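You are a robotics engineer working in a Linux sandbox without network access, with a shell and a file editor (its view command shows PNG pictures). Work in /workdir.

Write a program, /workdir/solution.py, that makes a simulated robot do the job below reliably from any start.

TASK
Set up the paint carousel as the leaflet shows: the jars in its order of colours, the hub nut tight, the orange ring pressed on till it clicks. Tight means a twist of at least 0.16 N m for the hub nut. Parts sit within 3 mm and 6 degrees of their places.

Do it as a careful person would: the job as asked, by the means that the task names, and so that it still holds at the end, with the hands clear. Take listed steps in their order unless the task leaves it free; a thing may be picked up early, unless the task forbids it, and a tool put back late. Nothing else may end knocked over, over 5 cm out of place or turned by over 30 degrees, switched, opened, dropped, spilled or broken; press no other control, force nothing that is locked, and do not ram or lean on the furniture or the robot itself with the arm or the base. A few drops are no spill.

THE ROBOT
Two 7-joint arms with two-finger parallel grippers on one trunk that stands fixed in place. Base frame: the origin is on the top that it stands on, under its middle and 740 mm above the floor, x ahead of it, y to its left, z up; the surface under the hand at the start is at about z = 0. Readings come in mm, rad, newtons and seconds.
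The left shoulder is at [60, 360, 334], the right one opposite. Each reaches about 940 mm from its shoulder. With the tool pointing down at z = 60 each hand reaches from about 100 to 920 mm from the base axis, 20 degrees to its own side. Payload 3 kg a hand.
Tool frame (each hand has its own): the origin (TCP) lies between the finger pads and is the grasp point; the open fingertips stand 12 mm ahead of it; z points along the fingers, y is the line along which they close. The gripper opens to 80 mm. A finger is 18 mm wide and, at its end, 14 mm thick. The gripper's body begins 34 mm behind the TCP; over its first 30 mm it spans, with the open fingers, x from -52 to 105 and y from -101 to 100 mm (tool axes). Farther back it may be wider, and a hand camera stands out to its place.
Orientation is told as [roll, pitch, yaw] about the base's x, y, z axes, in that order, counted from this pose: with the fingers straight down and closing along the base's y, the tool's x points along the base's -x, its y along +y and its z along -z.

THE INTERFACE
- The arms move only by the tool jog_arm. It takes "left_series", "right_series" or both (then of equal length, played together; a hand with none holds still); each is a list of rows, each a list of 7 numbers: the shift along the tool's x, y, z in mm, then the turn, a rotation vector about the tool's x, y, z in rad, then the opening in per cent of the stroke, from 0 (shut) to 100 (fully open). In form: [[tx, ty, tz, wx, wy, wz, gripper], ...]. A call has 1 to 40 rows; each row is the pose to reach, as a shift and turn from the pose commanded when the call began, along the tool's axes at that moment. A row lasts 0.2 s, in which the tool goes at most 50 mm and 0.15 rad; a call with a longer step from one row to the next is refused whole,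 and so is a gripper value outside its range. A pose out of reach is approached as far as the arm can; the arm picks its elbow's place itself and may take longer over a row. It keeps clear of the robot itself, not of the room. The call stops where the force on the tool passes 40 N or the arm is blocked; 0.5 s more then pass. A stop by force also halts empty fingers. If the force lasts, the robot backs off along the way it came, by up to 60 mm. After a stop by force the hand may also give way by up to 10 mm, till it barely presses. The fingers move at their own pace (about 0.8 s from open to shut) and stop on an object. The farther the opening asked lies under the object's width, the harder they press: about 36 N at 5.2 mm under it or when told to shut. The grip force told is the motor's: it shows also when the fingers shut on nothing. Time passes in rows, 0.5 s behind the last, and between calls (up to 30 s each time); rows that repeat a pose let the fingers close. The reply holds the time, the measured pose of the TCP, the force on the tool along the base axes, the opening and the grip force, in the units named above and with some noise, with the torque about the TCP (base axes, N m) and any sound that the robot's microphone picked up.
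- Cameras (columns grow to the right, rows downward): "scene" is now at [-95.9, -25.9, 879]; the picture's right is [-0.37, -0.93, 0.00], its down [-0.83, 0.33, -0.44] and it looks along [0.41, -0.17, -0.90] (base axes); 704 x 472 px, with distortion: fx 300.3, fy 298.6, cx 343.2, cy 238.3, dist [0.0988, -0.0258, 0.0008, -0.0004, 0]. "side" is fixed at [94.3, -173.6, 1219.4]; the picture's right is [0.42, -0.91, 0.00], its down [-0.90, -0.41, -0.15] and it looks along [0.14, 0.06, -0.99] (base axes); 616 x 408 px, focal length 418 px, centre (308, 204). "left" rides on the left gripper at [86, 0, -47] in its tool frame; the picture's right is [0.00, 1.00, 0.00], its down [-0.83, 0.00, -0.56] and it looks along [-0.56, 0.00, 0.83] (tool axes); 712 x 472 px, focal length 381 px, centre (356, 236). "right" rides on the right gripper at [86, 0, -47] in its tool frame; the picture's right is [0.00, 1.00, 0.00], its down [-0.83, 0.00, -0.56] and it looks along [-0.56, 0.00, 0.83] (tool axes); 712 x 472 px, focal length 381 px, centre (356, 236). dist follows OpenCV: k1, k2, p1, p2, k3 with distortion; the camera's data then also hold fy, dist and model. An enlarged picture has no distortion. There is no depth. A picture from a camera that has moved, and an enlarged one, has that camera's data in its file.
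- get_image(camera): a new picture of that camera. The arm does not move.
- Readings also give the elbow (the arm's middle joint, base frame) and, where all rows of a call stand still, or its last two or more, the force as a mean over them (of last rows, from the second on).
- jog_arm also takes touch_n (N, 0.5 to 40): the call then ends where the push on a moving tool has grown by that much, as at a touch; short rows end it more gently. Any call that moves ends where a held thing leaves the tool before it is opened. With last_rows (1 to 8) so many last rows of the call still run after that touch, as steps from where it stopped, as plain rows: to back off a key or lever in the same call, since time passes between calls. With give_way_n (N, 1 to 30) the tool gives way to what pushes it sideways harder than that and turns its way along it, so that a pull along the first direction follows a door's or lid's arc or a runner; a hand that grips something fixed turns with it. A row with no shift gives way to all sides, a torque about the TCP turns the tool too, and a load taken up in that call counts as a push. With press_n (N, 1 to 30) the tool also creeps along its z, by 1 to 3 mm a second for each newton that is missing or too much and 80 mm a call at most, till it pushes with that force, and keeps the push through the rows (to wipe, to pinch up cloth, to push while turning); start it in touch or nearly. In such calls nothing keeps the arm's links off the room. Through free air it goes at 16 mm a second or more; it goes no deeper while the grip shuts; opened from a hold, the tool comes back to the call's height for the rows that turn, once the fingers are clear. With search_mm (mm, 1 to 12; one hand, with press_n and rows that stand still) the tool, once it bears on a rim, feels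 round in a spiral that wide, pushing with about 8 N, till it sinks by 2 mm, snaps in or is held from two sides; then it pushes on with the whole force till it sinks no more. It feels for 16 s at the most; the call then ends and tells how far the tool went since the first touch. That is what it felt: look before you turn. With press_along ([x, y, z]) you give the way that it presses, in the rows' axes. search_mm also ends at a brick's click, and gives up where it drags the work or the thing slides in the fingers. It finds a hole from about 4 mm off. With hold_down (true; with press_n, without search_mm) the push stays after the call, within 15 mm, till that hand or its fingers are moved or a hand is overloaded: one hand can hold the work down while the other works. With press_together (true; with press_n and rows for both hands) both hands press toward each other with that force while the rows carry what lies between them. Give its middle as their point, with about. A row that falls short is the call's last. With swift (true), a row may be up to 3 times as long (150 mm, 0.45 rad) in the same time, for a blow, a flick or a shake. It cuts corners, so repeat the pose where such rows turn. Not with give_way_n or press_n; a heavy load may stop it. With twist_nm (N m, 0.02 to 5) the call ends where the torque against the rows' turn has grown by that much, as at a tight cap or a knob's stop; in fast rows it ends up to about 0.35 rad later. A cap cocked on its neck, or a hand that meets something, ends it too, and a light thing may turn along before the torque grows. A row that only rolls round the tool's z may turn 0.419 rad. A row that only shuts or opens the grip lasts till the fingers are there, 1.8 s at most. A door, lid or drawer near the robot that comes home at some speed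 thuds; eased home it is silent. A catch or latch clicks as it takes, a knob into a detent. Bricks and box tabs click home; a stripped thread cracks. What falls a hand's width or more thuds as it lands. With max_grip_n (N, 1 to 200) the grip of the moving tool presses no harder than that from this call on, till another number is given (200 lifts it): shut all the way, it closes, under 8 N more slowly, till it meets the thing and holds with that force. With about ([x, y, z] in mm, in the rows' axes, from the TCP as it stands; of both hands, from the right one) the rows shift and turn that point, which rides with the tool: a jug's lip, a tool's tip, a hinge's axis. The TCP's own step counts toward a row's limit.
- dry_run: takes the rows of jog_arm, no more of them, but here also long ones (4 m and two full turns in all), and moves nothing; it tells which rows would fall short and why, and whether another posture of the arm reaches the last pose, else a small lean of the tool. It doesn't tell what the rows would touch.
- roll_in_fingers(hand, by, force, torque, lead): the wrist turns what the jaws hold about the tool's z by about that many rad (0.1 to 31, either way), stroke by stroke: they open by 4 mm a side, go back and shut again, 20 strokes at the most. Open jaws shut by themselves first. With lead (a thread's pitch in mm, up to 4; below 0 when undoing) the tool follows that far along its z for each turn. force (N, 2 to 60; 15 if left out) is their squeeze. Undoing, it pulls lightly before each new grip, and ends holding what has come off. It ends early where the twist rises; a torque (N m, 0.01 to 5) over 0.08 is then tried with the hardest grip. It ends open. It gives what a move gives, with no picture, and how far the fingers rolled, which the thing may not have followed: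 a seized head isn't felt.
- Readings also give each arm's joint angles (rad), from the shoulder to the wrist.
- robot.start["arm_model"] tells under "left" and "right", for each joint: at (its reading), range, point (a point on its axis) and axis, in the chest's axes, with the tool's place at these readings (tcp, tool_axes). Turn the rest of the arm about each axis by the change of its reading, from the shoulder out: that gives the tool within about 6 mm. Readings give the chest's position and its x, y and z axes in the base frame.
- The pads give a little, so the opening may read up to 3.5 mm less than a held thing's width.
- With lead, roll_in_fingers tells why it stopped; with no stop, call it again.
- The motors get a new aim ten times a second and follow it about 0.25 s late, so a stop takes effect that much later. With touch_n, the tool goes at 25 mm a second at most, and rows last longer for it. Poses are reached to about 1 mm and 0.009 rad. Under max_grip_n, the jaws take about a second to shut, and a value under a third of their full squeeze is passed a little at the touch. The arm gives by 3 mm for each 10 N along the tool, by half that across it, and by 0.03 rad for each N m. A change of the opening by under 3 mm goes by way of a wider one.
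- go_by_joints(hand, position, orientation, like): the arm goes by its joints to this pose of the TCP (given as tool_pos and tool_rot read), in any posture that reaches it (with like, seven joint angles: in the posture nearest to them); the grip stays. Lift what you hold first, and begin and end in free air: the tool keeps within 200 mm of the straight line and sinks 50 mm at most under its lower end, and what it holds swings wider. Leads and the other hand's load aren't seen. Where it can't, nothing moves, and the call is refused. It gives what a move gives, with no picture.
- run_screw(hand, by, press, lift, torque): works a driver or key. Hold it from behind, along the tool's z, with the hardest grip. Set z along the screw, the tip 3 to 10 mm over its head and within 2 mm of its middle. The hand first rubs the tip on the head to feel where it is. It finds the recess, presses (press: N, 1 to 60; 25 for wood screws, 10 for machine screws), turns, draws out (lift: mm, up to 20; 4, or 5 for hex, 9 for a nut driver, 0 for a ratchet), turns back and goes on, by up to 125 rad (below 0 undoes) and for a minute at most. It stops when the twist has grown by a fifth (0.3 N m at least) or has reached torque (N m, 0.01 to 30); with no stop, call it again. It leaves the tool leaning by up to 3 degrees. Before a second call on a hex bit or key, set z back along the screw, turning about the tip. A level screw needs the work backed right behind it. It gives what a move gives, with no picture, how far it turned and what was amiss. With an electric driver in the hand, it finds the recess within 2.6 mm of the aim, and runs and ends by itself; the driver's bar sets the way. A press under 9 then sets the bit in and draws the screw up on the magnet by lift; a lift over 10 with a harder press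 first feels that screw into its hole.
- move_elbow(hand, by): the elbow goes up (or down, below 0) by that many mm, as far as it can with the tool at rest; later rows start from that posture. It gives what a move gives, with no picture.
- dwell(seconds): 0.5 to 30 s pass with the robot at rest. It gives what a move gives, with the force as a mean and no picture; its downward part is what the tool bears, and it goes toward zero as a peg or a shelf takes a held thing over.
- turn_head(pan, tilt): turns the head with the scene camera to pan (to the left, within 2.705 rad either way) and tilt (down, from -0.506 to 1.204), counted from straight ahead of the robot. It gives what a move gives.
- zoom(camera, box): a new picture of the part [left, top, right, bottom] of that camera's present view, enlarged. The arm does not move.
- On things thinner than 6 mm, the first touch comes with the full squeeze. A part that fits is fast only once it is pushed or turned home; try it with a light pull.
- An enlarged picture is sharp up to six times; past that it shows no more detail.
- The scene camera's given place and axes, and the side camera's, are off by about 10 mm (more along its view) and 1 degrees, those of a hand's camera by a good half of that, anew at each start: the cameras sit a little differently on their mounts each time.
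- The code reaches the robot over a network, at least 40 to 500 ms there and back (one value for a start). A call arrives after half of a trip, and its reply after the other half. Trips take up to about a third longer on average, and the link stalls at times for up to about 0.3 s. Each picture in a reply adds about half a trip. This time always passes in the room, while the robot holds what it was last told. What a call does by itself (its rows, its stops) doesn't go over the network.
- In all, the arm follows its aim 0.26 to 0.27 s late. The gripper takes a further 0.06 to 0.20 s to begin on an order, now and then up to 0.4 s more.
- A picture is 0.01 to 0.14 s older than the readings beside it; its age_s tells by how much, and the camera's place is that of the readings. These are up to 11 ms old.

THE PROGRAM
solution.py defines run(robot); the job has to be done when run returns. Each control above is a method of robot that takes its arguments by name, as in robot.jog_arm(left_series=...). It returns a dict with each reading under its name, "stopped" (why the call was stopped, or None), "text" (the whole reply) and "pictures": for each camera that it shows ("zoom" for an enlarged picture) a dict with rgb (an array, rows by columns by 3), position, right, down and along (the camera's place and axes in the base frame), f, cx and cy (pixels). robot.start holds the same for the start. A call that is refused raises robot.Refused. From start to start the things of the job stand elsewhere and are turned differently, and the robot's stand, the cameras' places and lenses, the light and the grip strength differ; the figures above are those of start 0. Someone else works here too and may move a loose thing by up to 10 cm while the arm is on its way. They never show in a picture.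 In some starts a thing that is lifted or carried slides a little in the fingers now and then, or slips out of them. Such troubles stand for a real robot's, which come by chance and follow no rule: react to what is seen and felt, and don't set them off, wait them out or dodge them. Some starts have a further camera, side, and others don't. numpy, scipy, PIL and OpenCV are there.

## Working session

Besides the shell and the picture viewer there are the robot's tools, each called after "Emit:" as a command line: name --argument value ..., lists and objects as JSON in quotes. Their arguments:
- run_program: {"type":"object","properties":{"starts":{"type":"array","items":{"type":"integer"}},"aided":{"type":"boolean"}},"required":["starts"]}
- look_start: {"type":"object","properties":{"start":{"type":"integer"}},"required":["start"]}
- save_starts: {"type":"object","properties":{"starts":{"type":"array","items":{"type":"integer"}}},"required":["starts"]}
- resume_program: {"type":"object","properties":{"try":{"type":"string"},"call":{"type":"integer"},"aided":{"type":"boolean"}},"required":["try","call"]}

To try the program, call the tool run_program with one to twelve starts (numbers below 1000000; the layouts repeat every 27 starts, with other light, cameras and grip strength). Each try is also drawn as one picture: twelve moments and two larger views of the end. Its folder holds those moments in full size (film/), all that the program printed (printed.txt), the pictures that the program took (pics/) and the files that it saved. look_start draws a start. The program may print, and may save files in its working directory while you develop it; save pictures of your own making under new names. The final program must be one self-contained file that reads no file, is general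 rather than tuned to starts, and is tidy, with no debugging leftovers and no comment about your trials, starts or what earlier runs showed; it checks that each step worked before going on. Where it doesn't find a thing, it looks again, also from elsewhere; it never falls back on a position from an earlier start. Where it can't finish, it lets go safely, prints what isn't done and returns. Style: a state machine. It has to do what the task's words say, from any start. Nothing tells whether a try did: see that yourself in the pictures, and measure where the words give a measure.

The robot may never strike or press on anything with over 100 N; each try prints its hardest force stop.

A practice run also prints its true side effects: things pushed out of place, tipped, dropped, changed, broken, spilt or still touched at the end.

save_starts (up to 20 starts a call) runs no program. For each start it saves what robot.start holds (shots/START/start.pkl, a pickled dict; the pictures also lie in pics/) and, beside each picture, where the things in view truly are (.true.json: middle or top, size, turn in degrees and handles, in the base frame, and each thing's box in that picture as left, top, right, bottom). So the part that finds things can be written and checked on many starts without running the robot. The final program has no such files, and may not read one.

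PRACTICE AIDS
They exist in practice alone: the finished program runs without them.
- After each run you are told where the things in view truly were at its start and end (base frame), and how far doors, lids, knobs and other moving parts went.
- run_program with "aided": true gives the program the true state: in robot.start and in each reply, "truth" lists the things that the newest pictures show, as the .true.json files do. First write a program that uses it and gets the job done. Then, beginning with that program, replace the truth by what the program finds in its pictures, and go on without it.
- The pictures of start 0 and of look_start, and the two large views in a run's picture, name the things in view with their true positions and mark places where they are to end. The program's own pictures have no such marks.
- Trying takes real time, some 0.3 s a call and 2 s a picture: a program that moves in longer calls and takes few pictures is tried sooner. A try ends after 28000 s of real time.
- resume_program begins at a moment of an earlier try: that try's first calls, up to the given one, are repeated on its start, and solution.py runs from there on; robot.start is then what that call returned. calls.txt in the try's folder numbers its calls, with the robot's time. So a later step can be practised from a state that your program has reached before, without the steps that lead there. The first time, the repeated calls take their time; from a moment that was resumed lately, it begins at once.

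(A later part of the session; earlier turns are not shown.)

View /workdir/v/a.png

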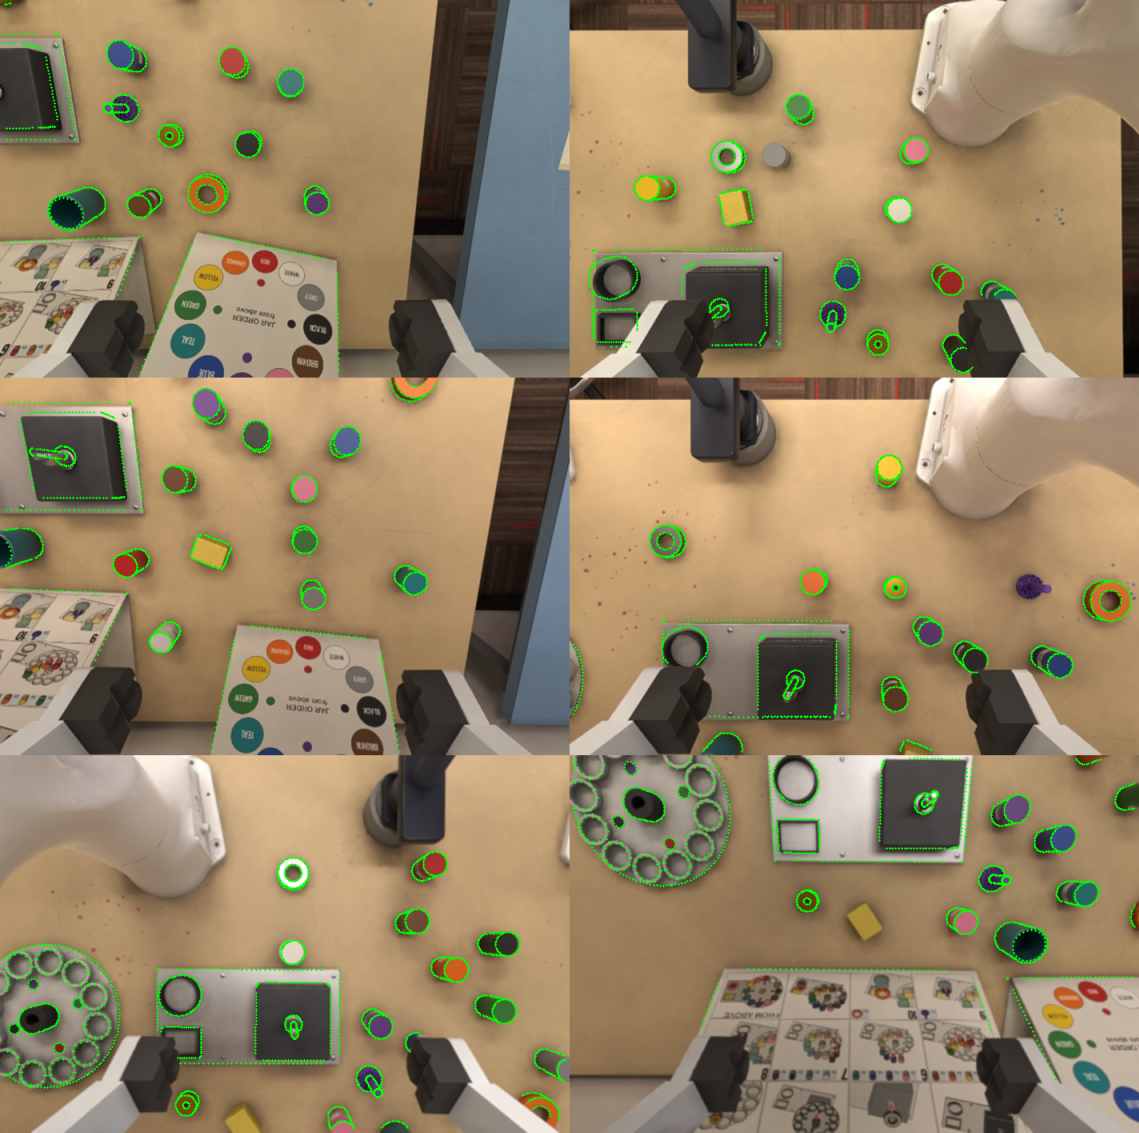

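```bash
cd /workdir; ls; wc -l src/*.py dev/*.py; cat build.sh; cat src/a_head.py src/b_geom.py src/c_kit.py
```

```text
__pycache__
build.sh
dev
pics
runs
shots
solution.py
src
start0
v
   14 src/a_head.py
  229 src/b_geom.py
   70 src/c_kit.py
  202 src/d_vision.py
  282 src/e_find.py
  161 src/f_arm.py
  186 src/g_room.py
   78 src/h_job.py
   49 dev/base0.py
   23 dev/e1.py
   17 dev/e2.py
   17 dev/e3.py
   28 dev/e4.py
    8 dev/e5.py
   39 dev/e6.py
   26 dev/e7.py
   20 dev/e8.py
    7 dev/e9.py
   38 dev/fitbase.py
   57 dev/fitparts.py
   53 dev/kin0.py
   30 dev/lib.py
   27 dev/man0.py
   14 dev/mont.py
   24 dev/selfc.py
   44 dev/suffix.py
   76 dev/vis0.py
 1819 total
#!/bin/sh
cd /workdir
if [ "$1" = final ]; then cat src/*.py > solution.py; else cat src/*.py dev/suffix.py > solution.py; fi
python3 -m py_compile solution.py
"""Sets up the paint carousel as its leaflet shows.

Lengths are in mm, angles in rad, forces in N; poses are in the robot's base frame
unless said otherwise. The job is the state machine `Job` at the end of the file.
"""
import itertools
import re
from collections import namedtuple

import cv2
import numpy as np
from scipy.optimize import least_squares, linear_sum_assignment
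from scipy.spatial.transform import Rotation


# ---------------------------------------------------------------- geometry

UP = np.array([0.0, 0.0, 1.0])
LEVEL = np.eye(3)
FINGERS_DOWN = np.diag([-1.0, 1.0, -1.0])


def wrap(angle, middle=0.0):
    return (angle - middle + np.pi) % (2 * np.pi) - np.pi + middle


def norm(v):
    return np.linalg.norm(v, axis=-1)


def unit(v):
    return v / np.maximum(norm(v), 1e-9)[..., None]


def heading(angle):
    """The level unit vector at that angle from the x axis."""
    return np.stack([np.cos(angle), np.sin(angle), np.zeros_like(angle)], -1)


def bearing_of(v):
    return np.arctan2(v[..., 1], v[..., 0])


def turned(rotvec):
    return Rotation.from_rotvec(rotvec).as_matrix()


def rotvec_of(axes):
    return Rotation.from_matrix(axes).as_rotvec()


def spun(yaw):
    return turned(yaw * UP)


def tool_axes(roll, pitch, yaw):
    return Rotation.from_euler("xyz", [roll, pitch, yaw]).as_matrix() @ FINGERS_DOWN


def tool_angles(axes):
    return Rotation.from_matrix(axes @ FINGERS_DOWN).as_euler("xyz")


class Pose:
    """A place p and axes R (as columns); a * b is b taken in the frame of a."""

    def __init__(self, p, R=LEVEL):
        self.p, self.R = np.array(p, float), R

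    def __mul__(self, other):
        return Pose(self.world(other.p), self.R @ other.R)

    def world(self, points):
        return np.asarray(points, float) @ self.R.T + self.p

    def local(self, points):
        return (np.asarray(points, float) - self.p) @ self.R

    def inverse(self):
        return Pose(-self.p @ self.R, self.R.T)

    def shifted(self, by):
        return Pose(self.p + by, self.R)

    def at_height(self, z):
        return Pose([self.p[0], self.p[1], z], self.R)

    @property
    def yaw(self):
        return bearing_of(self.R[:, 0])

    @property
    def lean(self):
        """The angle between its z axis and straight up."""
        return np.arccos(np.clip(self.R[2, 2], -1, 1))


def circle(radius, z, centre=(0, 0), count=48):
    """Points and tangents of a level circle."""
    a = np.arange(count) * 2 * np.pi / count
    return radius * heading(a) + [centre[0], centre[1], z], heading(a + np.pi / 2)


def segment(a, b, count):
    """Points and tangents of a straight edge, without its ends."""
    a, b = np.asarray(a, float), np.asarray(b, float)
    along = np.linspace(0.1, 0.9, count)[:, None]
    return a + along * (b - a), np.tile(unit(b - a), (count, 1))


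def joined(curves):
    return tuple(np.concatenate(column) for column in zip(*curves))


class Cylinder:
    """An upright round solid; its radius may grow to `top_radius`. With `face` the edge
    between its top and its wall shows too."""

    def __init__(self, radius, z0, z1, centre=(0, 0), top_radius=None, face=False):
        self.radii, self.face = (radius, top_radius or radius), face
        self.centre = np.array([centre[0], centre[1], (z0 + z1) / 2])
        self.half = np.array([max(self.radii), max(self.radii), (z1 - z0) / 2])

    def distance(self, points):
        d = points - self.centre
        across = np.hypot(d[..., 0], d[..., 1]) - self.half[0]
        along = np.abs(d[..., 2]) - self.half[2]
        outside = np.hypot(np.maximum(across, 0), np.maximum(along, 0))
        return outside + np.minimum(np.maximum(across, along), 0)

    def hides(self, points, eye):
        p, d = points - self.centre, eye - points + 1e-7
        a = d[:, 0] ** 2 + d[:, 1] ** 2
        b = (p[:, 0] * d[:, 0] + p[:, 1] * d[:, 1]) / a
        c = (p[:, 0] ** 2 + p[:, 1] ** 2 - (min(self.radii) - 0.5) ** 2) / a
        root = np.sqrt(np.maximum(b * b - c, 0))
        caps = (np.array([[-1], [1]]) * (self.half[2] - 0.5) - p[:, 2]) / d[:, 2]
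        enter = np.maximum(np.maximum(-b - root, caps.min(0)), 0)
        return enter < np.minimum(np.minimum(-b + root, caps.max(0)), 1)

    def contour(self, eye):
        """Points and tangents of the outline that is seen from `eye`."""
        e, half, curves = eye - self.centre, self.half[2], []
        for radius, side in zip(self.radii, (-1, 1)):
            points, tangents = circle(radius, side * half, count=int(24 + radius))
            wall_seen = ((e - points)[:, :2] * points[:, :2]).sum(1) > 0
            rim = wall_seen != (side * e[2] > half)
            curves.append((points[rim], tangents[rim]))
            if self.face and side * e[2] > half:
                curves.append((points[~rim] * [0.98, 0.98, 1], tangents[~rim]))
        if norm(e[:2]) > 1.5 * self.half[0]:
            spread = np.arccos(self.half[0] / norm(e[:2]))
            for side in heading(bearing_of(e) + np.array([-spread, spread])):
                ends = self.radii[0] * side - half * UP, self.radii[1] * side + half * UP
                curves.append(segment(*ends, int(2 + half / 2)))
        points, tangents = joined(curves)
        return points + self.centre, tangents

    def skin(self):
        levels = zip(self.radii, self.centre[2] + self.half[2] * np.array([-1, 1]))
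        return joined(circle(r, z, self.centre, int(10 + r / 3)) for r, z in levels)[0]


class Box:
    """A solid box from corner `low` to corner `high`, its top edges rounded by `fillet`."""

    def __init__(self, low, high, fillet=0.0):
        self.centre = (np.array(low, float) + high) / 2
        self.half = np.abs(np.array(high, float) - low) / 2
        self.fillet = fillet

    def distance(self, points):
        d = np.abs(points - self.centre) - self.half
        return norm(np.maximum(d, 0)) + np.minimum(d.max(-1), 0)

    def hides(self, points, eye):
        half = self.half - 0.5 - 0.4 * self.fillet
        walls = (np.array([-half, half])[:, None] - (points - self.centre)) / (eye - points + 1e-7)
        return np.maximum(walls.min(0).max(1), 0) < np.minimum(walls.max(0).min(1), 1)

    def contour(self, eye):
        """Points and tangents of the outline that is seen from `eye`."""
        e, curves = eye - self.centre, [(np.zeros((0, 3)), np.zeros((0, 3)))]
        for (i, j), si, sj in itertools.product(((0, 1), (0, 2), (1, 2)), (-1, 1), (-1, 1)):
            if (si * e[i] > self.half[i]) == (sj * e[j] > self.half[j]):
                continue
            k, outward = 3 - i - j, si * LEVEL[i] + sj * LEVEL[j]
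            middle, arm = outward * self.half, LEVEL[k] * self.half[k]
            points, tangents = segment(middle - arm, middle + arm, int(2 + 2.5 * self.half[k] ** 0.5))
            if outward[2] >= 0:
                normals = unit(np.cross(tangents, e - points))
                points += self.fillet * (normals * np.sign(normals @ outward)[:, None] - outward)
            curves.append((points, tangents))
        points, tangents = joined(curves)
        return points + self.centre, tangents

    def skin(self, step=14.0):
        lines = [np.linspace(-h, h, int(2 * h / step) + 2) for h in self.half]
        grid = np.stack(np.meshgrid(*lines), -1).reshape(-1, 3)
        return grid[(np.abs(grid) > self.half - 1e-6).any(1)] + self.centre


class Shape:
    """Solids, and the marks (holes, dots, rims) on their upper faces."""

    def __init__(self, solids, marks=(), bulk=None):
        self.solids, self.marks, self.bulk = solids, list(marks), bulk or solids
        self.skin = np.concatenate([solid.skin() for solid in self.bulk])
        self.height = self.skin[:, 2].max()
        self.radius = norm(self.skin[:, :2]).max()

    def distance(self, points):
        return np.min([solid.distance(points) for solid in self.bulk], 0)

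    def hides(self, points, eye):
        return np.any([solid.hides(points, eye) for solid in self.solids], 0)

    def edges(self, eye):
        marks = [mark for mark in self.marks if eye[2] > mark[0][0, 2] + 10]
        points, tangents = joined([solid.contour(eye) for solid in self.solids] + marks)
        seen = ~self.hides(points, eye)
        return points[seen], tangents[seen]


class Body:
    """A shape at a pose."""

    def __init__(self, shape, pose):
        self.shape, self.pose = shape, pose

    def distance(self, points):
        return self.shape.distance(self.pose.local(points))

    def hides(self, points, eye):
        return self.shape.hides(self.pose.local(points), self.pose.local(eye))

    def skin(self):
        return self.pose.world(self.shape.skin)

    @property
    def middle(self):
        return self.pose.world(self.shape.height / 2 * UP)


# ---------------------------------------------------------------- the kit
# The base's frame: origin under the shaft, x away from its front, y to its left.
# The turntable's frame: x toward the red dot.

JARS = ("red", "orange", "yellow", "green", "teal", "blue", "purple", "pink",
        "brown", "black", "grey", "white")  # anticlockwise from the red dot
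STEPS = ("bearing", "turntable", "nut") + JARS + ("sponge", "cup", "scrubber", "ring")

SOCKETS = 88.0 * heading(np.arange(12) * np.pi / 6) + 5 * UP
DOTS = 54.6 * heading(np.arange(4) * np.pi / 2) + 5 * UP
DOT_COLOURS = JARS[::3]
CUP_HOLDER, SPONGE_HOLDER = np.array([-35.0, -175.0, 5.0]), np.array([40.0, -175.0, 5.0])

BASE = Shape(
    [Box((-74.2, -214, 0), (74.2, 74, 5.6)), Box((-54.8, -54.8, 5.6), (54.8, 54.8, 44.8), 3.2),
     Cylinder(30.5, 5.6, 21, CUP_HOLDER), Box((17, -205, 5.6), (63, -145, 13.6)),
     Cylinder(12.2, 44.8, 49.6), Cylinder(4, 49.6, 100)])
TURNTABLE = Shape(
    [Cylinder(113, 0, 5), Cylinder(20, 5, 32)],
    [circle(r, 16, socket, 12) for socket in SOCKETS for r in (17.6, 21.1)]
    + [circle(8.2, 5, dot, 12) for dot in DOTS],
    bulk=[Cylinder(113, 0, 16), Cylinder(20, 0, 32)])
JAR = Shape([Cylinder(16.3, 0, 42, top_radius=17.7, face=True)])
SHAPES = dict(
    dict.fromkeys(JARS, JAR),
    turntable=TURNTABLE,
    bearing=Shape([Cylinder(24, 0, 12, face=True)], [circle(13, 12, count=24)]),
    nut=Shape([Cylinder(10, 0, 5.5), Cylinder(16, 5.5, 18, face=True)], [circle(5, 18, count=12)]),
    sponge=Shape([Box((-25, -18, 0), (25, 18, 26), 2.0)]),
    cup=Shape([Cylinder(25, 0, 56, top_radius=26.7)], [circle(23.7, 56, count=24)]),
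    scrubber=Shape([Cylinder(19.6, 0, 5), Cylinder(6, 5, 48, face=True)],
                   bulk=[Cylinder(19.6, 0, 14), Cylinder(7, 0, 48)]),
    ring=Shape([Cylinder(30, 0, 14, face=True)], [circle(16, 14, count=24)]))

# Where the parts end, in the base's frame.
PLACES = dict(bearing=Pose(45 * UP), turntable=Pose(57 * UP, spun(np.pi)), nut=Pose(89 * UP),
              sponge=Pose(SPONGE_HOLDER, spun(np.pi / 2)), cup=Pose(CUP_HOLDER),
              scrubber=Pose(CUP_HOLDER + 4 * UP), ring=Pose(CUP_HOLDER + 46 * UP))

# How a part is held: the tool's height over its foot, its width there, the squeeze,
# the opening on the way to it and the opening that lets it go.
Grip = namedtuple("Grip", "height width force wide loose")
GRIPS = dict(bearing=Grip(17, 47.5, 25, 72, 62), turntable=Grip(22, 39.8, 200, 64, 54),
             nut=Grip(18, 31, 25, 56, 46), jar=Grip(34, 34.6, 20, 60, 48),
             sponge=Grip(25, 35.6, 10, 60, 48), cup=Grip(46, 52.4, 18, 76, 66),
             scrubber=Grip(46, 11.2, 30, 36, 26), ring=Grip(14.5, 59, 30, 80, 74))

# The two cards stand on their lower edge (y along it) and lean back.
CARDS = ((418, 305, 0.56), (243, 243, 0.51))  # width, height, lean

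# The tones of the upper faces (see `View`).
NEUTRAL = np.float32([-0.11, 0.24])
TONES = dict(
    red=(-1.08, 1.0, 0.17), orange=(-0.4, 0.54, -0.54), yellow=(0.12, 0.04, -0.82), green=(-0.31, -0.72, -0.32),
    teal=(-0.26, -0.96, 0.29), blue=(-0.7, -0.51, 0.85), purple=(-0.77, 0.23, 0.87), pink=(-0.25, 0.38, 0.43),
    brown=(-0.76, 0.22, -0.07), black=(-1.03, -0.11, 0.25), grey=(-0.23, -0.12, 0.25), white=(0.29, -0.11, 0.22),
    bearing=(0.0, -0.11, 0.22), nut=(-0.6, 0.17, -0.89), sponge=(0.05, 0.0, -0.54), cup=(-0.9, -0.85, 0.32),
    scrubber=(-1.15, 0.24, 1.0), ring=(-0.36, 0.48, -0.55))
METAL = ("bearing", "nut")


def tone_gap(tones, name):
    """How unlike a part these tones are; up to about 3 is alike. A gleam may wash a colour out."""
    light, chroma = TONES[name][0], np.float32(TONES[name][1:]) - NEUTRAL
    strength, hue = norm(chroma), unit(chroma + np.float32(1e-6))
    off = tones[..., 1:] - NEUTRAL - chroma
    return np.sqrt(((tones[..., 0] - light) / (0.5 if name in METAL else 0.2)) ** 2
                   + (off @ hue / (0.05 + 0.2 * strength)) ** 2
                   + (off @ (hue[::-1] * np.float32([1, -1])) / (0.05 + 0.07 * strength)) ** 2)
```

```bash
cd /workdir; cat src/d_vision.py src/e_find.py
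```

```text
# ---------------------------------------------------------------- pictures

CAMERA_PLACE = np.array([86.0, 0.0, -47.0])  # in the tool's frame
CAMERA_AIM = np.array([-0.5627, 0.0, 0.8267])
MOUNT_PLAY = np.array([12.0, 12.0, 30.0, 12.0, 12.0, 12.0])  # how freely a mount's fit may stray


def finger_shape(opening):
    """The two fingers in the tool's frame."""
    return Shape([Box((-x, side * (opening / 2 + inner), z0), (x, side * (opening / 2 + outer), z1))
                  for side in (-1, 1)
                  for x, inner, outer, z0, z1 in ((9, 0, 14.5, -6, 12), (10.5, 2, 21, -15, -6),
                                                  (10.5, 9, 26, -34, -15))])


class Lens:
    """What is learned about a hand's camera: how it sits on its mount, how it shows the table."""

    def __init__(self):
        self.mount = Pose([0, 0, 0])
        self.table = None


class View:
    """One picture of a hand's camera. Colours are `tones`: logarithms, relative to the table,
    of (green, red / green, blue / green)."""

    def __init__(self, picture, tool, opening, lens):
        axes = np.array([picture["right"], picture["down"], picture["along"]], float).T
        self.nominal = Pose(tool.world(CAMERA_PLACE), Rotation.from_matrix(axes).as_matrix())
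        self.tool, self.lens = tool, lens
        self.fingers = Body(finger_shape(opening), tool)
        self.focus, self.centre = picture["f"], np.array([picture["cx"], picture["cy"]]) - 0.5
        self.image = cv2.GaussianBlur(picture["rgb"].astype(np.float32), (0, 0), 0.7)
        self.size = np.array(self.image.shape[1::-1])
        self.clear = 1 - self.cover([self.fingers], 6)
        self.tones = self.measure_tones()
        chroma = norm(self.tones[..., 1:] / np.float32([0.06, 0.07]))
        self.table = np.clip(2 - chroma, 0, 1) * np.clip(5 + 5 * self.tones[..., 0], 0, 1)

    def measure_tones(self):
        red, green, blue = cv2.split(np.log(self.image + 6))
        tones = cv2.merge([green, red - green, blue - green])
        sample = tones[::4, ::4][self.clear[::4, ::4] > 0]
        if self.lens.table is None:
            self.lens.table = self.commonest_warm_tone(sample)
        like = sample[norm(sample[:, 1:] - self.lens.table[1:]) < 0.05]
        if len(like) > 0.03 * len(sample):
            self.lens.table = np.float32([np.percentile(like[:, 0], 60), *self.lens.table[1:]])
        return tones - self.lens.table

    @staticmethod
    def commonest_warm_tone(sample):
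        bright = sample[sample[:, 0] > np.percentile(sample[:, 0], 70) - 0.35]
        warmth = bright[:, 1] - bright[:, 2]
        guesses = bright[warmth >= np.percentile(warmth, 40)][::50]
        support = [(norm(bright[::5, 1:] - guess[1:]) < 0.03).sum() for guess in guesses]
        return np.median(bright[norm(bright[:, 1:] - guesses[np.argmax(support), 1:]) < 0.05], 0)

    @property
    def camera(self):
        return self.nominal * self.lens.mount

    def project(self, points):
        d = self.camera.local(points)
        return d[..., :2] / np.maximum(d[..., 2:], 1) * self.focus + self.centre

    def on_level(self, pixels, z):
        camera, pixels = self.camera, np.asarray(pixels, float)
        rays = np.concatenate([(pixels - self.centre) / self.focus, np.ones_like(pixels[..., :1])], -1)
        rays = rays @ camera.R.T
        return camera.p + rays * (z - camera.p[2]) / np.minimum(rays[..., 2:], -0.05)

    def scale(self, point):
        """Millimetres per pixel there."""
        return max(self.camera.local(point)[2], 30) / self.focus

    def cover(self, bodies, grow=0):
        """A mask of the pixels that these bodies cover."""
        mask = np.zeros(self.size[::-1], np.uint8)
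        for body in bodies:
            for solid in body.shape.solids:
                points = body.pose.world(solid.skin())
                points = points[self.camera.local(points)[:, 2] > 5]
                if len(points) > 2:
                    hull = cv2.convexHull(np.int32(np.round(self.project(points))))
                    cv2.fillConvexPoly(mask, hull, 1)
        return cv2.dilate(mask, np.ones((2 * grow + 1,) * 2, np.uint8)).astype(np.float32)

    @staticmethod
    def read(layer, pixels):
        grid = np.float32(pixels).reshape(-1, pixels.shape[-2], 2)
        values = cv2.remap(layer, grid, None, cv2.INTER_LINEAR)
        return values.reshape(pixels.shape[:-1] + layer.shape[2:])

    def shows(self, points, blockers=()):
        """Which points lie in the picture with nothing known in front of them."""
        pixels = self.project(points)
        seen = ((pixels > 4) & (pixels < self.size - 5)).all(1)
        for body in [self.fingers, *blockers]:
            seen &= ~body.hides(points, self.camera.p)
        return seen

    def find_edges(self, points, tangents, reach, layer=None):
        """The nearest strong edge within `reach` pixels across each point of a curve:
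        its pixel, its normal and whether there is one."""
        pixels = self.project(points)
        along = unit(self.project(points + 0.1 * tangents) - pixels)
        normals = along[:, ::-1] * [1, -1]
        offsets = np.arange(-reach - 1, reach + 1.01, 0.5)
        line = pixels[:, None] + offsets[:, None] * normals[:, None]
        layer = self.image if layer is None else 100 * layer
        profile = sum(self.read(layer, line + k * along[:, None]) for k in (-1.5, 0, 1.5)) / 3
        slope = norm((profile[:, 2:] - profile[:, :-2]).reshape(len(points), len(offsets) - 2, -1))
        offsets = offsets[1:-1]
        best = np.clip((slope * np.exp(-0.5 * (offsets / reach) ** 2)).argmax(1), 1, len(offsets) - 2)
        before, peak, after = (slope[np.arange(len(points)), best + k] for k in (-1, 0, 1))
        shift = 0.5 * (before - after) / np.minimum(before - 2 * peak + after, -1e-6)
        found = (peak >= before) & (peak >= after) & (peak > 4)
        return pixels + (offsets[best] + 0.5 * np.clip(shift, -1, 1))[:, None] * normals, normals, found


Fit = namedtuple("Fit", "pose quality count")
SLIDE, SLIDE_AND_SPIN, IN_SPACE = (0, 1), (0, 1, 5), (0, 1, 2, 3, 4)


def nudged(pose, change, about):
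    """The pose shifted by change[:3] and turned by change[3:] / 50 in the frame `about`."""
    turn = turned(about.R @ change[3:] / 50)
    return Pose(about.p + about.R @ change[:3] + turn @ (pose.p - about.p), turn @ pose.R)


def gather_edges(view, shape, pose, reach, blockers=(), layer=None):
    """Matches a shape's edges with the picture's; also tells how many were looked for."""
    points, tangents = shape.edges(pose.local(view.camera.p))
    seen = view.shows(pose.world(points), blockers)
    if seen.sum() < 8:
        return None
    points, scale = points[seen], view.scale(pose.world(points[seen].mean(0)))
    pixels, normals, found = view.find_edges(pose.world(points), tangents[seen] @ pose.R.T,
                                             max(2.0, reach / scale), layer)
    return view, points[found], pixels[found], normals[found], scale, len(points)


def edge_gaps(matches, pose):
    return np.concatenate([((view.project(pose.world(points)) - pixels) * normals).sum(1) * scale
                           for view, points, pixels, normals, scale, _ in matches])


def softened(gaps, scale):
    """The gaps with the wild ones made harmless to a least-squares fit."""
    return np.sign(gaps) * scale * np.sqrt(np.log1p((gaps / scale) ** 2))


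def edge_quality(matches, pose):
    limits = np.concatenate([np.full(len(m[1]), 0.45 + 0.6 * m[4]) for m in matches])
    count = sum(m[5] for m in matches)
    return Fit(pose, (np.abs(edge_gaps(matches, pose)) < limits).sum() / count, count)


def fit_pose(views, shape, pose, freedoms, reaches=(4, 2, 1), blockers=(), about=None):
    """Moves a shape along those freedoms (x, y, z, turns about them; in the frame `about`,
    else level at its middle) until its edges lie on the pictures' edges."""
    select = np.eye(6)[list(freedoms)]
    for reach in reaches:
        matches = [m for m in (gather_edges(v, shape, pose, reach, blockers) for v in views) if m]
        if not matches:
            return Fit(pose, 0.0, 0)
        frame, start = about or Pose(Body(shape, pose).middle), pose

        def gaps(x):
            return np.append(softened(edge_gaps(matches, nudged(start, x @ select, frame)), reach / 4), 0.05 * x)

        x = least_squares(gaps, np.zeros(len(select)), max_nfev=8).x
        pose = nudged(start, x @ select, frame)
    return edge_quality(matches, pose)


def fit_mount(views, lens, base, blockers=()):
    """Fits a camera's mount and the base's pose together to that camera's pictures of the base."""
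    plate = Shape([BASE.solids[0]])
    stages = [(plate, reach) for reach in (22, 14, 8)] + [(BASE, reach) for reach in (4, 3, 2, 1.5, 1, 1)]
    mount, spin = np.zeros(6), np.eye(6)[list(SLIDE_AND_SPIN)]
    for shape, reach in stages:
        start = base
        hiding = [Body(Shape(BASE.solids[1:]), base), *blockers] if shape is plate else blockers
        matches = [gather_edges(v, shape, base, reach, hiding, v.table if shape is plate else None)
                   for v in views]
        matches = [m for m in matches if m]
        if not matches:
            return Fit(base, 0.0, 0)

        def gaps(x):
            lens.mount = Pose(x[:3], turned(x[3:6] / 500))
            pose = nudged(start, x[6:] @ spin, Pose(start.p))
            return np.append(softened(edge_gaps(matches, pose), reach / 4), reach * x[:6] / MOUNT_PLAY)

        x = least_squares(gaps, np.append(mount, [0, 0, 0]), max_nfev=12).x
        gaps(x)
        mount, base = x[:6], nudged(start, x[6:] @ spin, Pose(start.p))
    return edge_quality(matches, base)

# ---------------------------------------------------------------- finding things

class Grid:
    """A level grid over the part of the table that some views show (rows along x)."""

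    def __init__(self, views, step):
        corners = np.concatenate([v.on_level(np.array([[0, 0], [0, 1], [1, 0], [1, 1]]) * v.size, 0)
                                  for v in views])
        low = np.clip(corners.min(0)[:2], (-80, -900), (700, 700))
        high = np.clip(corners.max(0)[:2], low + 100, (860, 900))
        self.step, self.low = step, low
        self.xy = np.stack(np.meshgrid(*map(np.arange, low, high, (step, step)), indexing="ij"), -1)

    def points(self, z):
        return np.dstack([self.xy, np.full(self.xy.shape[:2], z)])

    def blend(self, views, z, layer):
        """The mean over the views of layer(view) at that height, scaled to -1..1; 0 if unseen."""
        total, weight = 0.0, 1e-3
        for view in views:
            pixels = view.project(self.points(z))
            seen = view.read(view.clear, pixels)
            total, weight = total + seen * (2 * view.read(np.float32(layer(view)), pixels) - 1), weight + seen
        return total / weight

    def mean_over(self, values, zone, reach, yaw):
        """At each cell, the mean of values over zone(x, y), turned by yaw and put on that cell."""
        steps = np.arange(-int(reach / self.step), int(reach / self.step) + 1) * self.step
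        x, y = np.meshgrid(steps, steps, indexing="ij")
        kernel = np.float32(zone(np.cos(yaw) * x + np.sin(yaw) * y, np.cos(yaw) * y - np.sin(yaw) * x))
        return cv2.filter2D(np.float32(values), -1, kernel / kernel.sum(), borderType=cv2.BORDER_CONSTANT)

    def best_match(self, pattern, reach, yaws, allowed=True):
        """The pose where the zones of a pattern [(values, zone)] all agree best, and how well."""
        best = -1.0, None
        for yaw in yaws:
            means = np.array([self.mean_over(values, zone, reach, yaw) for values, zone in pattern])
            score = np.where(allowed, (means.mean(0) + means.min(0)) / 2, -1)
            cell = np.unravel_index(score.argmax(), score.shape)
            if score[cell] > best[0]:
                best = score[cell], Pose([*self.xy[cell], 0], spun(yaw))
        return best

    def away_from(self, bodies, margin):
        points = self.points(3.0)
        return np.all([body.distance(points) > margin for body in bodies] or [True], 0)


def strip(x0, x1, y0, y1):
    return lambda x, y: (x >= x0) & (x <= x1) & (y >= y0) & (y <= y1)


def annulus(r0, r1):
    return lambda x, y: (np.hypot(x, y) >= r0) & (np.hypot(x, y) <= r1)


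def without(zone, hole):
    return lambda x, y: zone(x, y) & ~hole(x, y)


def is_table(view):
    return view.table


def is_grey(view):
    """Neutral things are bluer than the tan table."""
    return (norm(view.tones[..., 1:] - [-0.12, 0.25]) < 0.17) * (1 - view.table)


def is_dark(view):
    return (view.tones[..., 0] < -0.45) * is_grey(view)


def is_paper(view):
    return (view.tones[..., 0] > -1.0) * (1 - view.table)


def find_base(views):
    grid = Grid(views, 5.0)
    grey, table = grid.blend(views, 5, is_grey), grid.blend(views, 0, is_table)
    pattern = [(grey, strip(-70, 70, -210, -70)), (grey, strip(-70, 70, -70, 70)),
               (table, without(strip(-104, 104, -244, 104), strip(-84, 84, -224, 84))),
               (grid.blend(views, 45, is_dark), strip(-45, 45, -45, 45))]
    score, pose = grid.best_match(pattern, 270, np.arange(-np.pi, np.pi, np.pi / 30))
    return pose if score > 0.4 else None


def fitted_card(views, foot, width, height, lean):
    shape = Shape([Box((0, -width / 2, 0), (2, width / 2, height))],
                  bulk=[Box((0, -width / 2, -60), (140, width / 2, height))])
    guesses = [foot * Pose([0, y, 0], turned([0, lean, 0])) for y in range(-90, 91, 15)]
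    fits = [fit_pose(views, shape, guess, SLIDE_AND_SPIN, (10, 4)) for guess in guesses]
    return Body(shape, max(fits, key=lambda fit: fit.quality).pose)


def find_cards(views, known):
    """The cards, first by the line where each stands on the table."""
    grid, cards = Grid(views, 4.0), []
    paper, table = grid.blend(views, 0, is_paper), grid.blend(views, 0, is_table)
    for width, height, lean in CARDS:
        half, free = width / 2, grid.away_from(known + cards, 12)
        ends = without(strip(-10, 12, -half - 30, half + 30), strip(-20, 20, -half - 8, half + 8))
        pattern = [(table, strip(-24, -2, -half, half)), (table, ends),
                   (np.where(free, paper, -1), strip(2, 24, -half, half))]
        score, foot = grid.best_match(pattern, half + 40, np.arange(-0.8, 0.81, 0.04))
        if score > 0.3:
            cards.append(fitted_card(views, foot, width, height, lean))
    return cards


def tone_at(views, points, blockers=()):
    """The typical tone of these points in the views that show most of them, or None."""
    tones = []
    for view in views:
        seen = view.shows(points, blockers)
        if seen.mean() > 0.5:
            tones.append(np.median(view.read(view.tones, view.project(points[seen])), 0))
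    return np.median(tones, 0) if tones else None


def red_dot_angle(views, centre):
    """Where the red dot of a level turntable lies, from the colours of its four dots."""
    angles = np.arange(120) * np.pi / 60
    points = centre + norm(DOTS[0, :2]) * heading(angles) + 5 * UP
    contrast = np.zeros((120, 3))
    for view in views:
        seen = view.shows(points)
        if seen.sum() > 20:
            tones = view.read(view.tones, view.project(points[seen]))
            contrast[seen] += tones - np.median(tones, 0)
    dots = unit(np.array([TONES[colour] for colour in DOT_COLOURS]) - TONES["white"])
    score = sum(np.roll(contrast @ dot, -30 * k + near) for k, dot in enumerate(dots) for near in (-2, 0, 2))
    return angles[score.argmax()]


def find_turntable(views, known):
    grid = Grid(views, 4.0)
    pattern = [(grid.blend(views, 8, is_grey), annulus(25, 105)),
               (grid.blend(views, 3, is_table), annulus(122, 140)),
               (grid.blend(views, 32, is_dark), annulus(0, 18))]
    score, pose = grid.best_match(pattern, 145, [0.0], grid.away_from(known, 60))
    if score < 0.35:
        return None
    pose = fit_pose(views, Shape(TURNTABLE.solids), pose, SLIDE, (10, 5, 2)).pose
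    fit = fit_pose(views, TURNTABLE, Pose(pose.p, spun(red_dot_angle(views, pose.p))), SLIDE_AND_SPIN, (2, 1.5, 1))
    return fit.pose if fit.quality > 0.3 else None


# For each round kind of part: the circles (radius, height) that mark it from above,
# and where its colour is read (radii, height).
ROUND_KINDS = {
    "jar": ([(17.7, 42)], ((5, 9, 13), 42)),
    "cup": ([(26, 56)], ((20, 25), 56)),
    "ring": ([(30, 14), (16, 14)], ((21, 25), 14)),
    "bearing": ([(24, 12), (13, 12)], ((17, 20), 12)),
    "nut": ([(16, 18), (16, 18), (5, 18)], ((9, 12), 18)),
    "scrubber": ([(19.6, 4)], ((9, 13, 17), 6)),
}
MOST_DOUBT = 7.0


def kind_of(name):
    return "jar" if name in JARS else name


def face_points(name):
    """Points of a part's upper face, in its own frame."""
    if name == "sponge":
        return np.array([(x, y, 26.0) for x in (-18, -9, 0, 9, 18) for y in (-11, 0, 11)])
    radii, z = ROUND_KINDS[kind_of(name)][1]
    return joined(circle(r, z, count=12) for r in radii)[0]


class Slopes:
    """The directions of a picture's edges, laid on level planes."""

    def __init__(self, view, grid):
        self.view, self.grid, self.planes = view, grid, {}
        blur = 0.35 * grid.step / view.scale(view.on_level(view.centre, 20))
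        self.image = cv2.GaussianBlur(np.sqrt(view.image), (0, 0), blur)

    def plane(self, z):
        if z not in self.planes:
            pixels = self.view.project(self.grid.points(z))
            level = self.view.read(self.image, pixels)
            gx, gy = (cv2.Scharr(level, -1, *order) / 32 for order in ((0, 1), (1, 0)))
            xx, yy, xy = (cv2.transform(a * b, np.ones((1, 3))) for a, b in ((gx, gx), (gy, gy), (gx, gy)))
            weight = cv2.erode(self.view.read(self.view.clear, pixels), None) / (xx + yy + 0.08)
            self.planes[z] = (xx - yy) * weight, 2 * xy * weight
        return self.planes[z]

    def roundness(self, radius, z):
        """At each cell, how well the edges follow a circle around it at that height."""
        step = self.grid.step
        reach = int(radius / step + 3)
        x, y = np.mgrid[-reach:reach + 1, -reach:reach + 1] * step
        shell = np.exp(-0.5 * ((np.hypot(x, y) - radius) / (0.6 * step)) ** 2)
        shell, double = np.float32(shell / shell.sum()), np.float32(2 * np.arctan2(y, x))
        return sum(cv2.filter2D(values, -1, shell * wave(double))
                   for values, wave in zip(self.plane(z), (np.cos, np.sin)))


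def peaks(grid, score, least, most):
    top = (score >= cv2.dilate(score, np.ones((9, 9), np.uint8))) & (score > least)
    return grid.xy[top][np.argsort(-score[top])[:most]]


def sponge_guesses(view, known):
    grid, inside = Grid([view], 3.0), strip(-24, 24, -17, 17)
    like = grid.blend([view], 26, lambda view: tone_gap(view.tones, "sponge") < 1.7)
    pattern = [(like, inside), (0.5 - like / 2, without(strip(-31, 31, -24, 24), inside))]
    free = grid.away_from(known, 10)
    for _ in range(2):
        score, pose = grid.best_match(pattern, 40, np.arange(18) * np.pi / 18, free)
        if score < 0.3:
            return
        yield pose
        free = free & (norm(grid.xy - pose.p[:2]) > 35)


def guesses_in(view, kinds, known):
    """(kind, pose) of what may be a part in one picture."""
    grid = Grid([view], 1.8)
    slopes, free = Slopes(view, grid), grid.away_from(known, 10)
    for kind in kinds:
        if kind == "sponge":
            yield from ((kind, pose) for pose in sponge_guesses(view, known))
        else:
            score = np.mean([slopes.roundness(r, z) for r, z in ROUND_KINDS[kind][0]], 0)
            yield from ((kind, Pose([*xy, 0])) for xy in peaks(grid, score * free, 0.3, 16 if kind == "jar" else 4))


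def on_table(views, shape, pose):
    """The share of the ground around a standing part that looks like the table."""
    points, body = pose.world(circle(shape.radius + 9, 0, count=32)[0]), Body(shape, pose)
    values = [view.read(view.table, view.project(points))[view.shows(points, [body])] for view in views]
    return max([v.mean() for v in values if len(v) > 5], default=0.0)


def level_freedoms(name):
    return SLIDE_AND_SPIN if name in ("sponge", "turntable") else SLIDE


Sighting = namedtuple("Sighting", "kind pose quality tone")


def sightings(views, names, known):
    """What stands upright on the table, apart from the `known` bodies, and may be one of these parts."""
    tried, found = [], []
    for view in views:
        for kind, guess in guesses_in(view, sorted({kind_of(name) for name in names}), known):
            kin = [name for name in names if kind_of(name) == kind]
            shape, face = SHAPES[kin[0]], face_points(kin[0])
            tone = tone_at([view], guess.world(face))
            if (tone is None or min(tone_gap(tone, name) for name in kin) > 5
                    or any(k == kind and norm(p - guess.p) < 5 for k, p in tried)):
                continue
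            tried.append((kind, guess.p))
            near = [body for body in known if body.distance(guess.p) < 150]
            fit = fit_pose(views, shape, guess, level_freedoms(kind), (4, 2), near)
            if fit.quality > 0.3 and on_table(views, shape, fit.pose) > 0.3:
                found.append(Sighting(kind, fit.pose, fit.quality, tone))
    return found


def named(found, names, believed):
    """Gives the sightings their names, each name and each spot once: {name: pose}."""
    spots = []
    for sighting in sorted(found, key=lambda s: -s.quality):
        spot = next((spot for spot in spots if norm(spot[0].pose.p - sighting.pose.p) < 30), None)
        spot.append(sighting) if spot else spots.append([sighting])

    def doubt(name, sighting):
        if sighting.kind != kind_of(name):
            return np.inf
        stayed = name in believed and norm(believed[name].p - sighting.pose.p) < 6
        return tone_gap(sighting.tone, name) + 8 * (1 - sighting.quality) - 2 * stayed

    doubts = np.array([[min(MOST_DOUBT, *(doubt(name, s) for s in spot)) for spot in spots] for name in names])
    return {names[i]: min(spots[j], key=lambda s: doubt(names[i], s)).pose
            for i, j in zip(*linear_sum_assignment(doubts)) if doubts[i, j] < MOST_DOUBT}
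```

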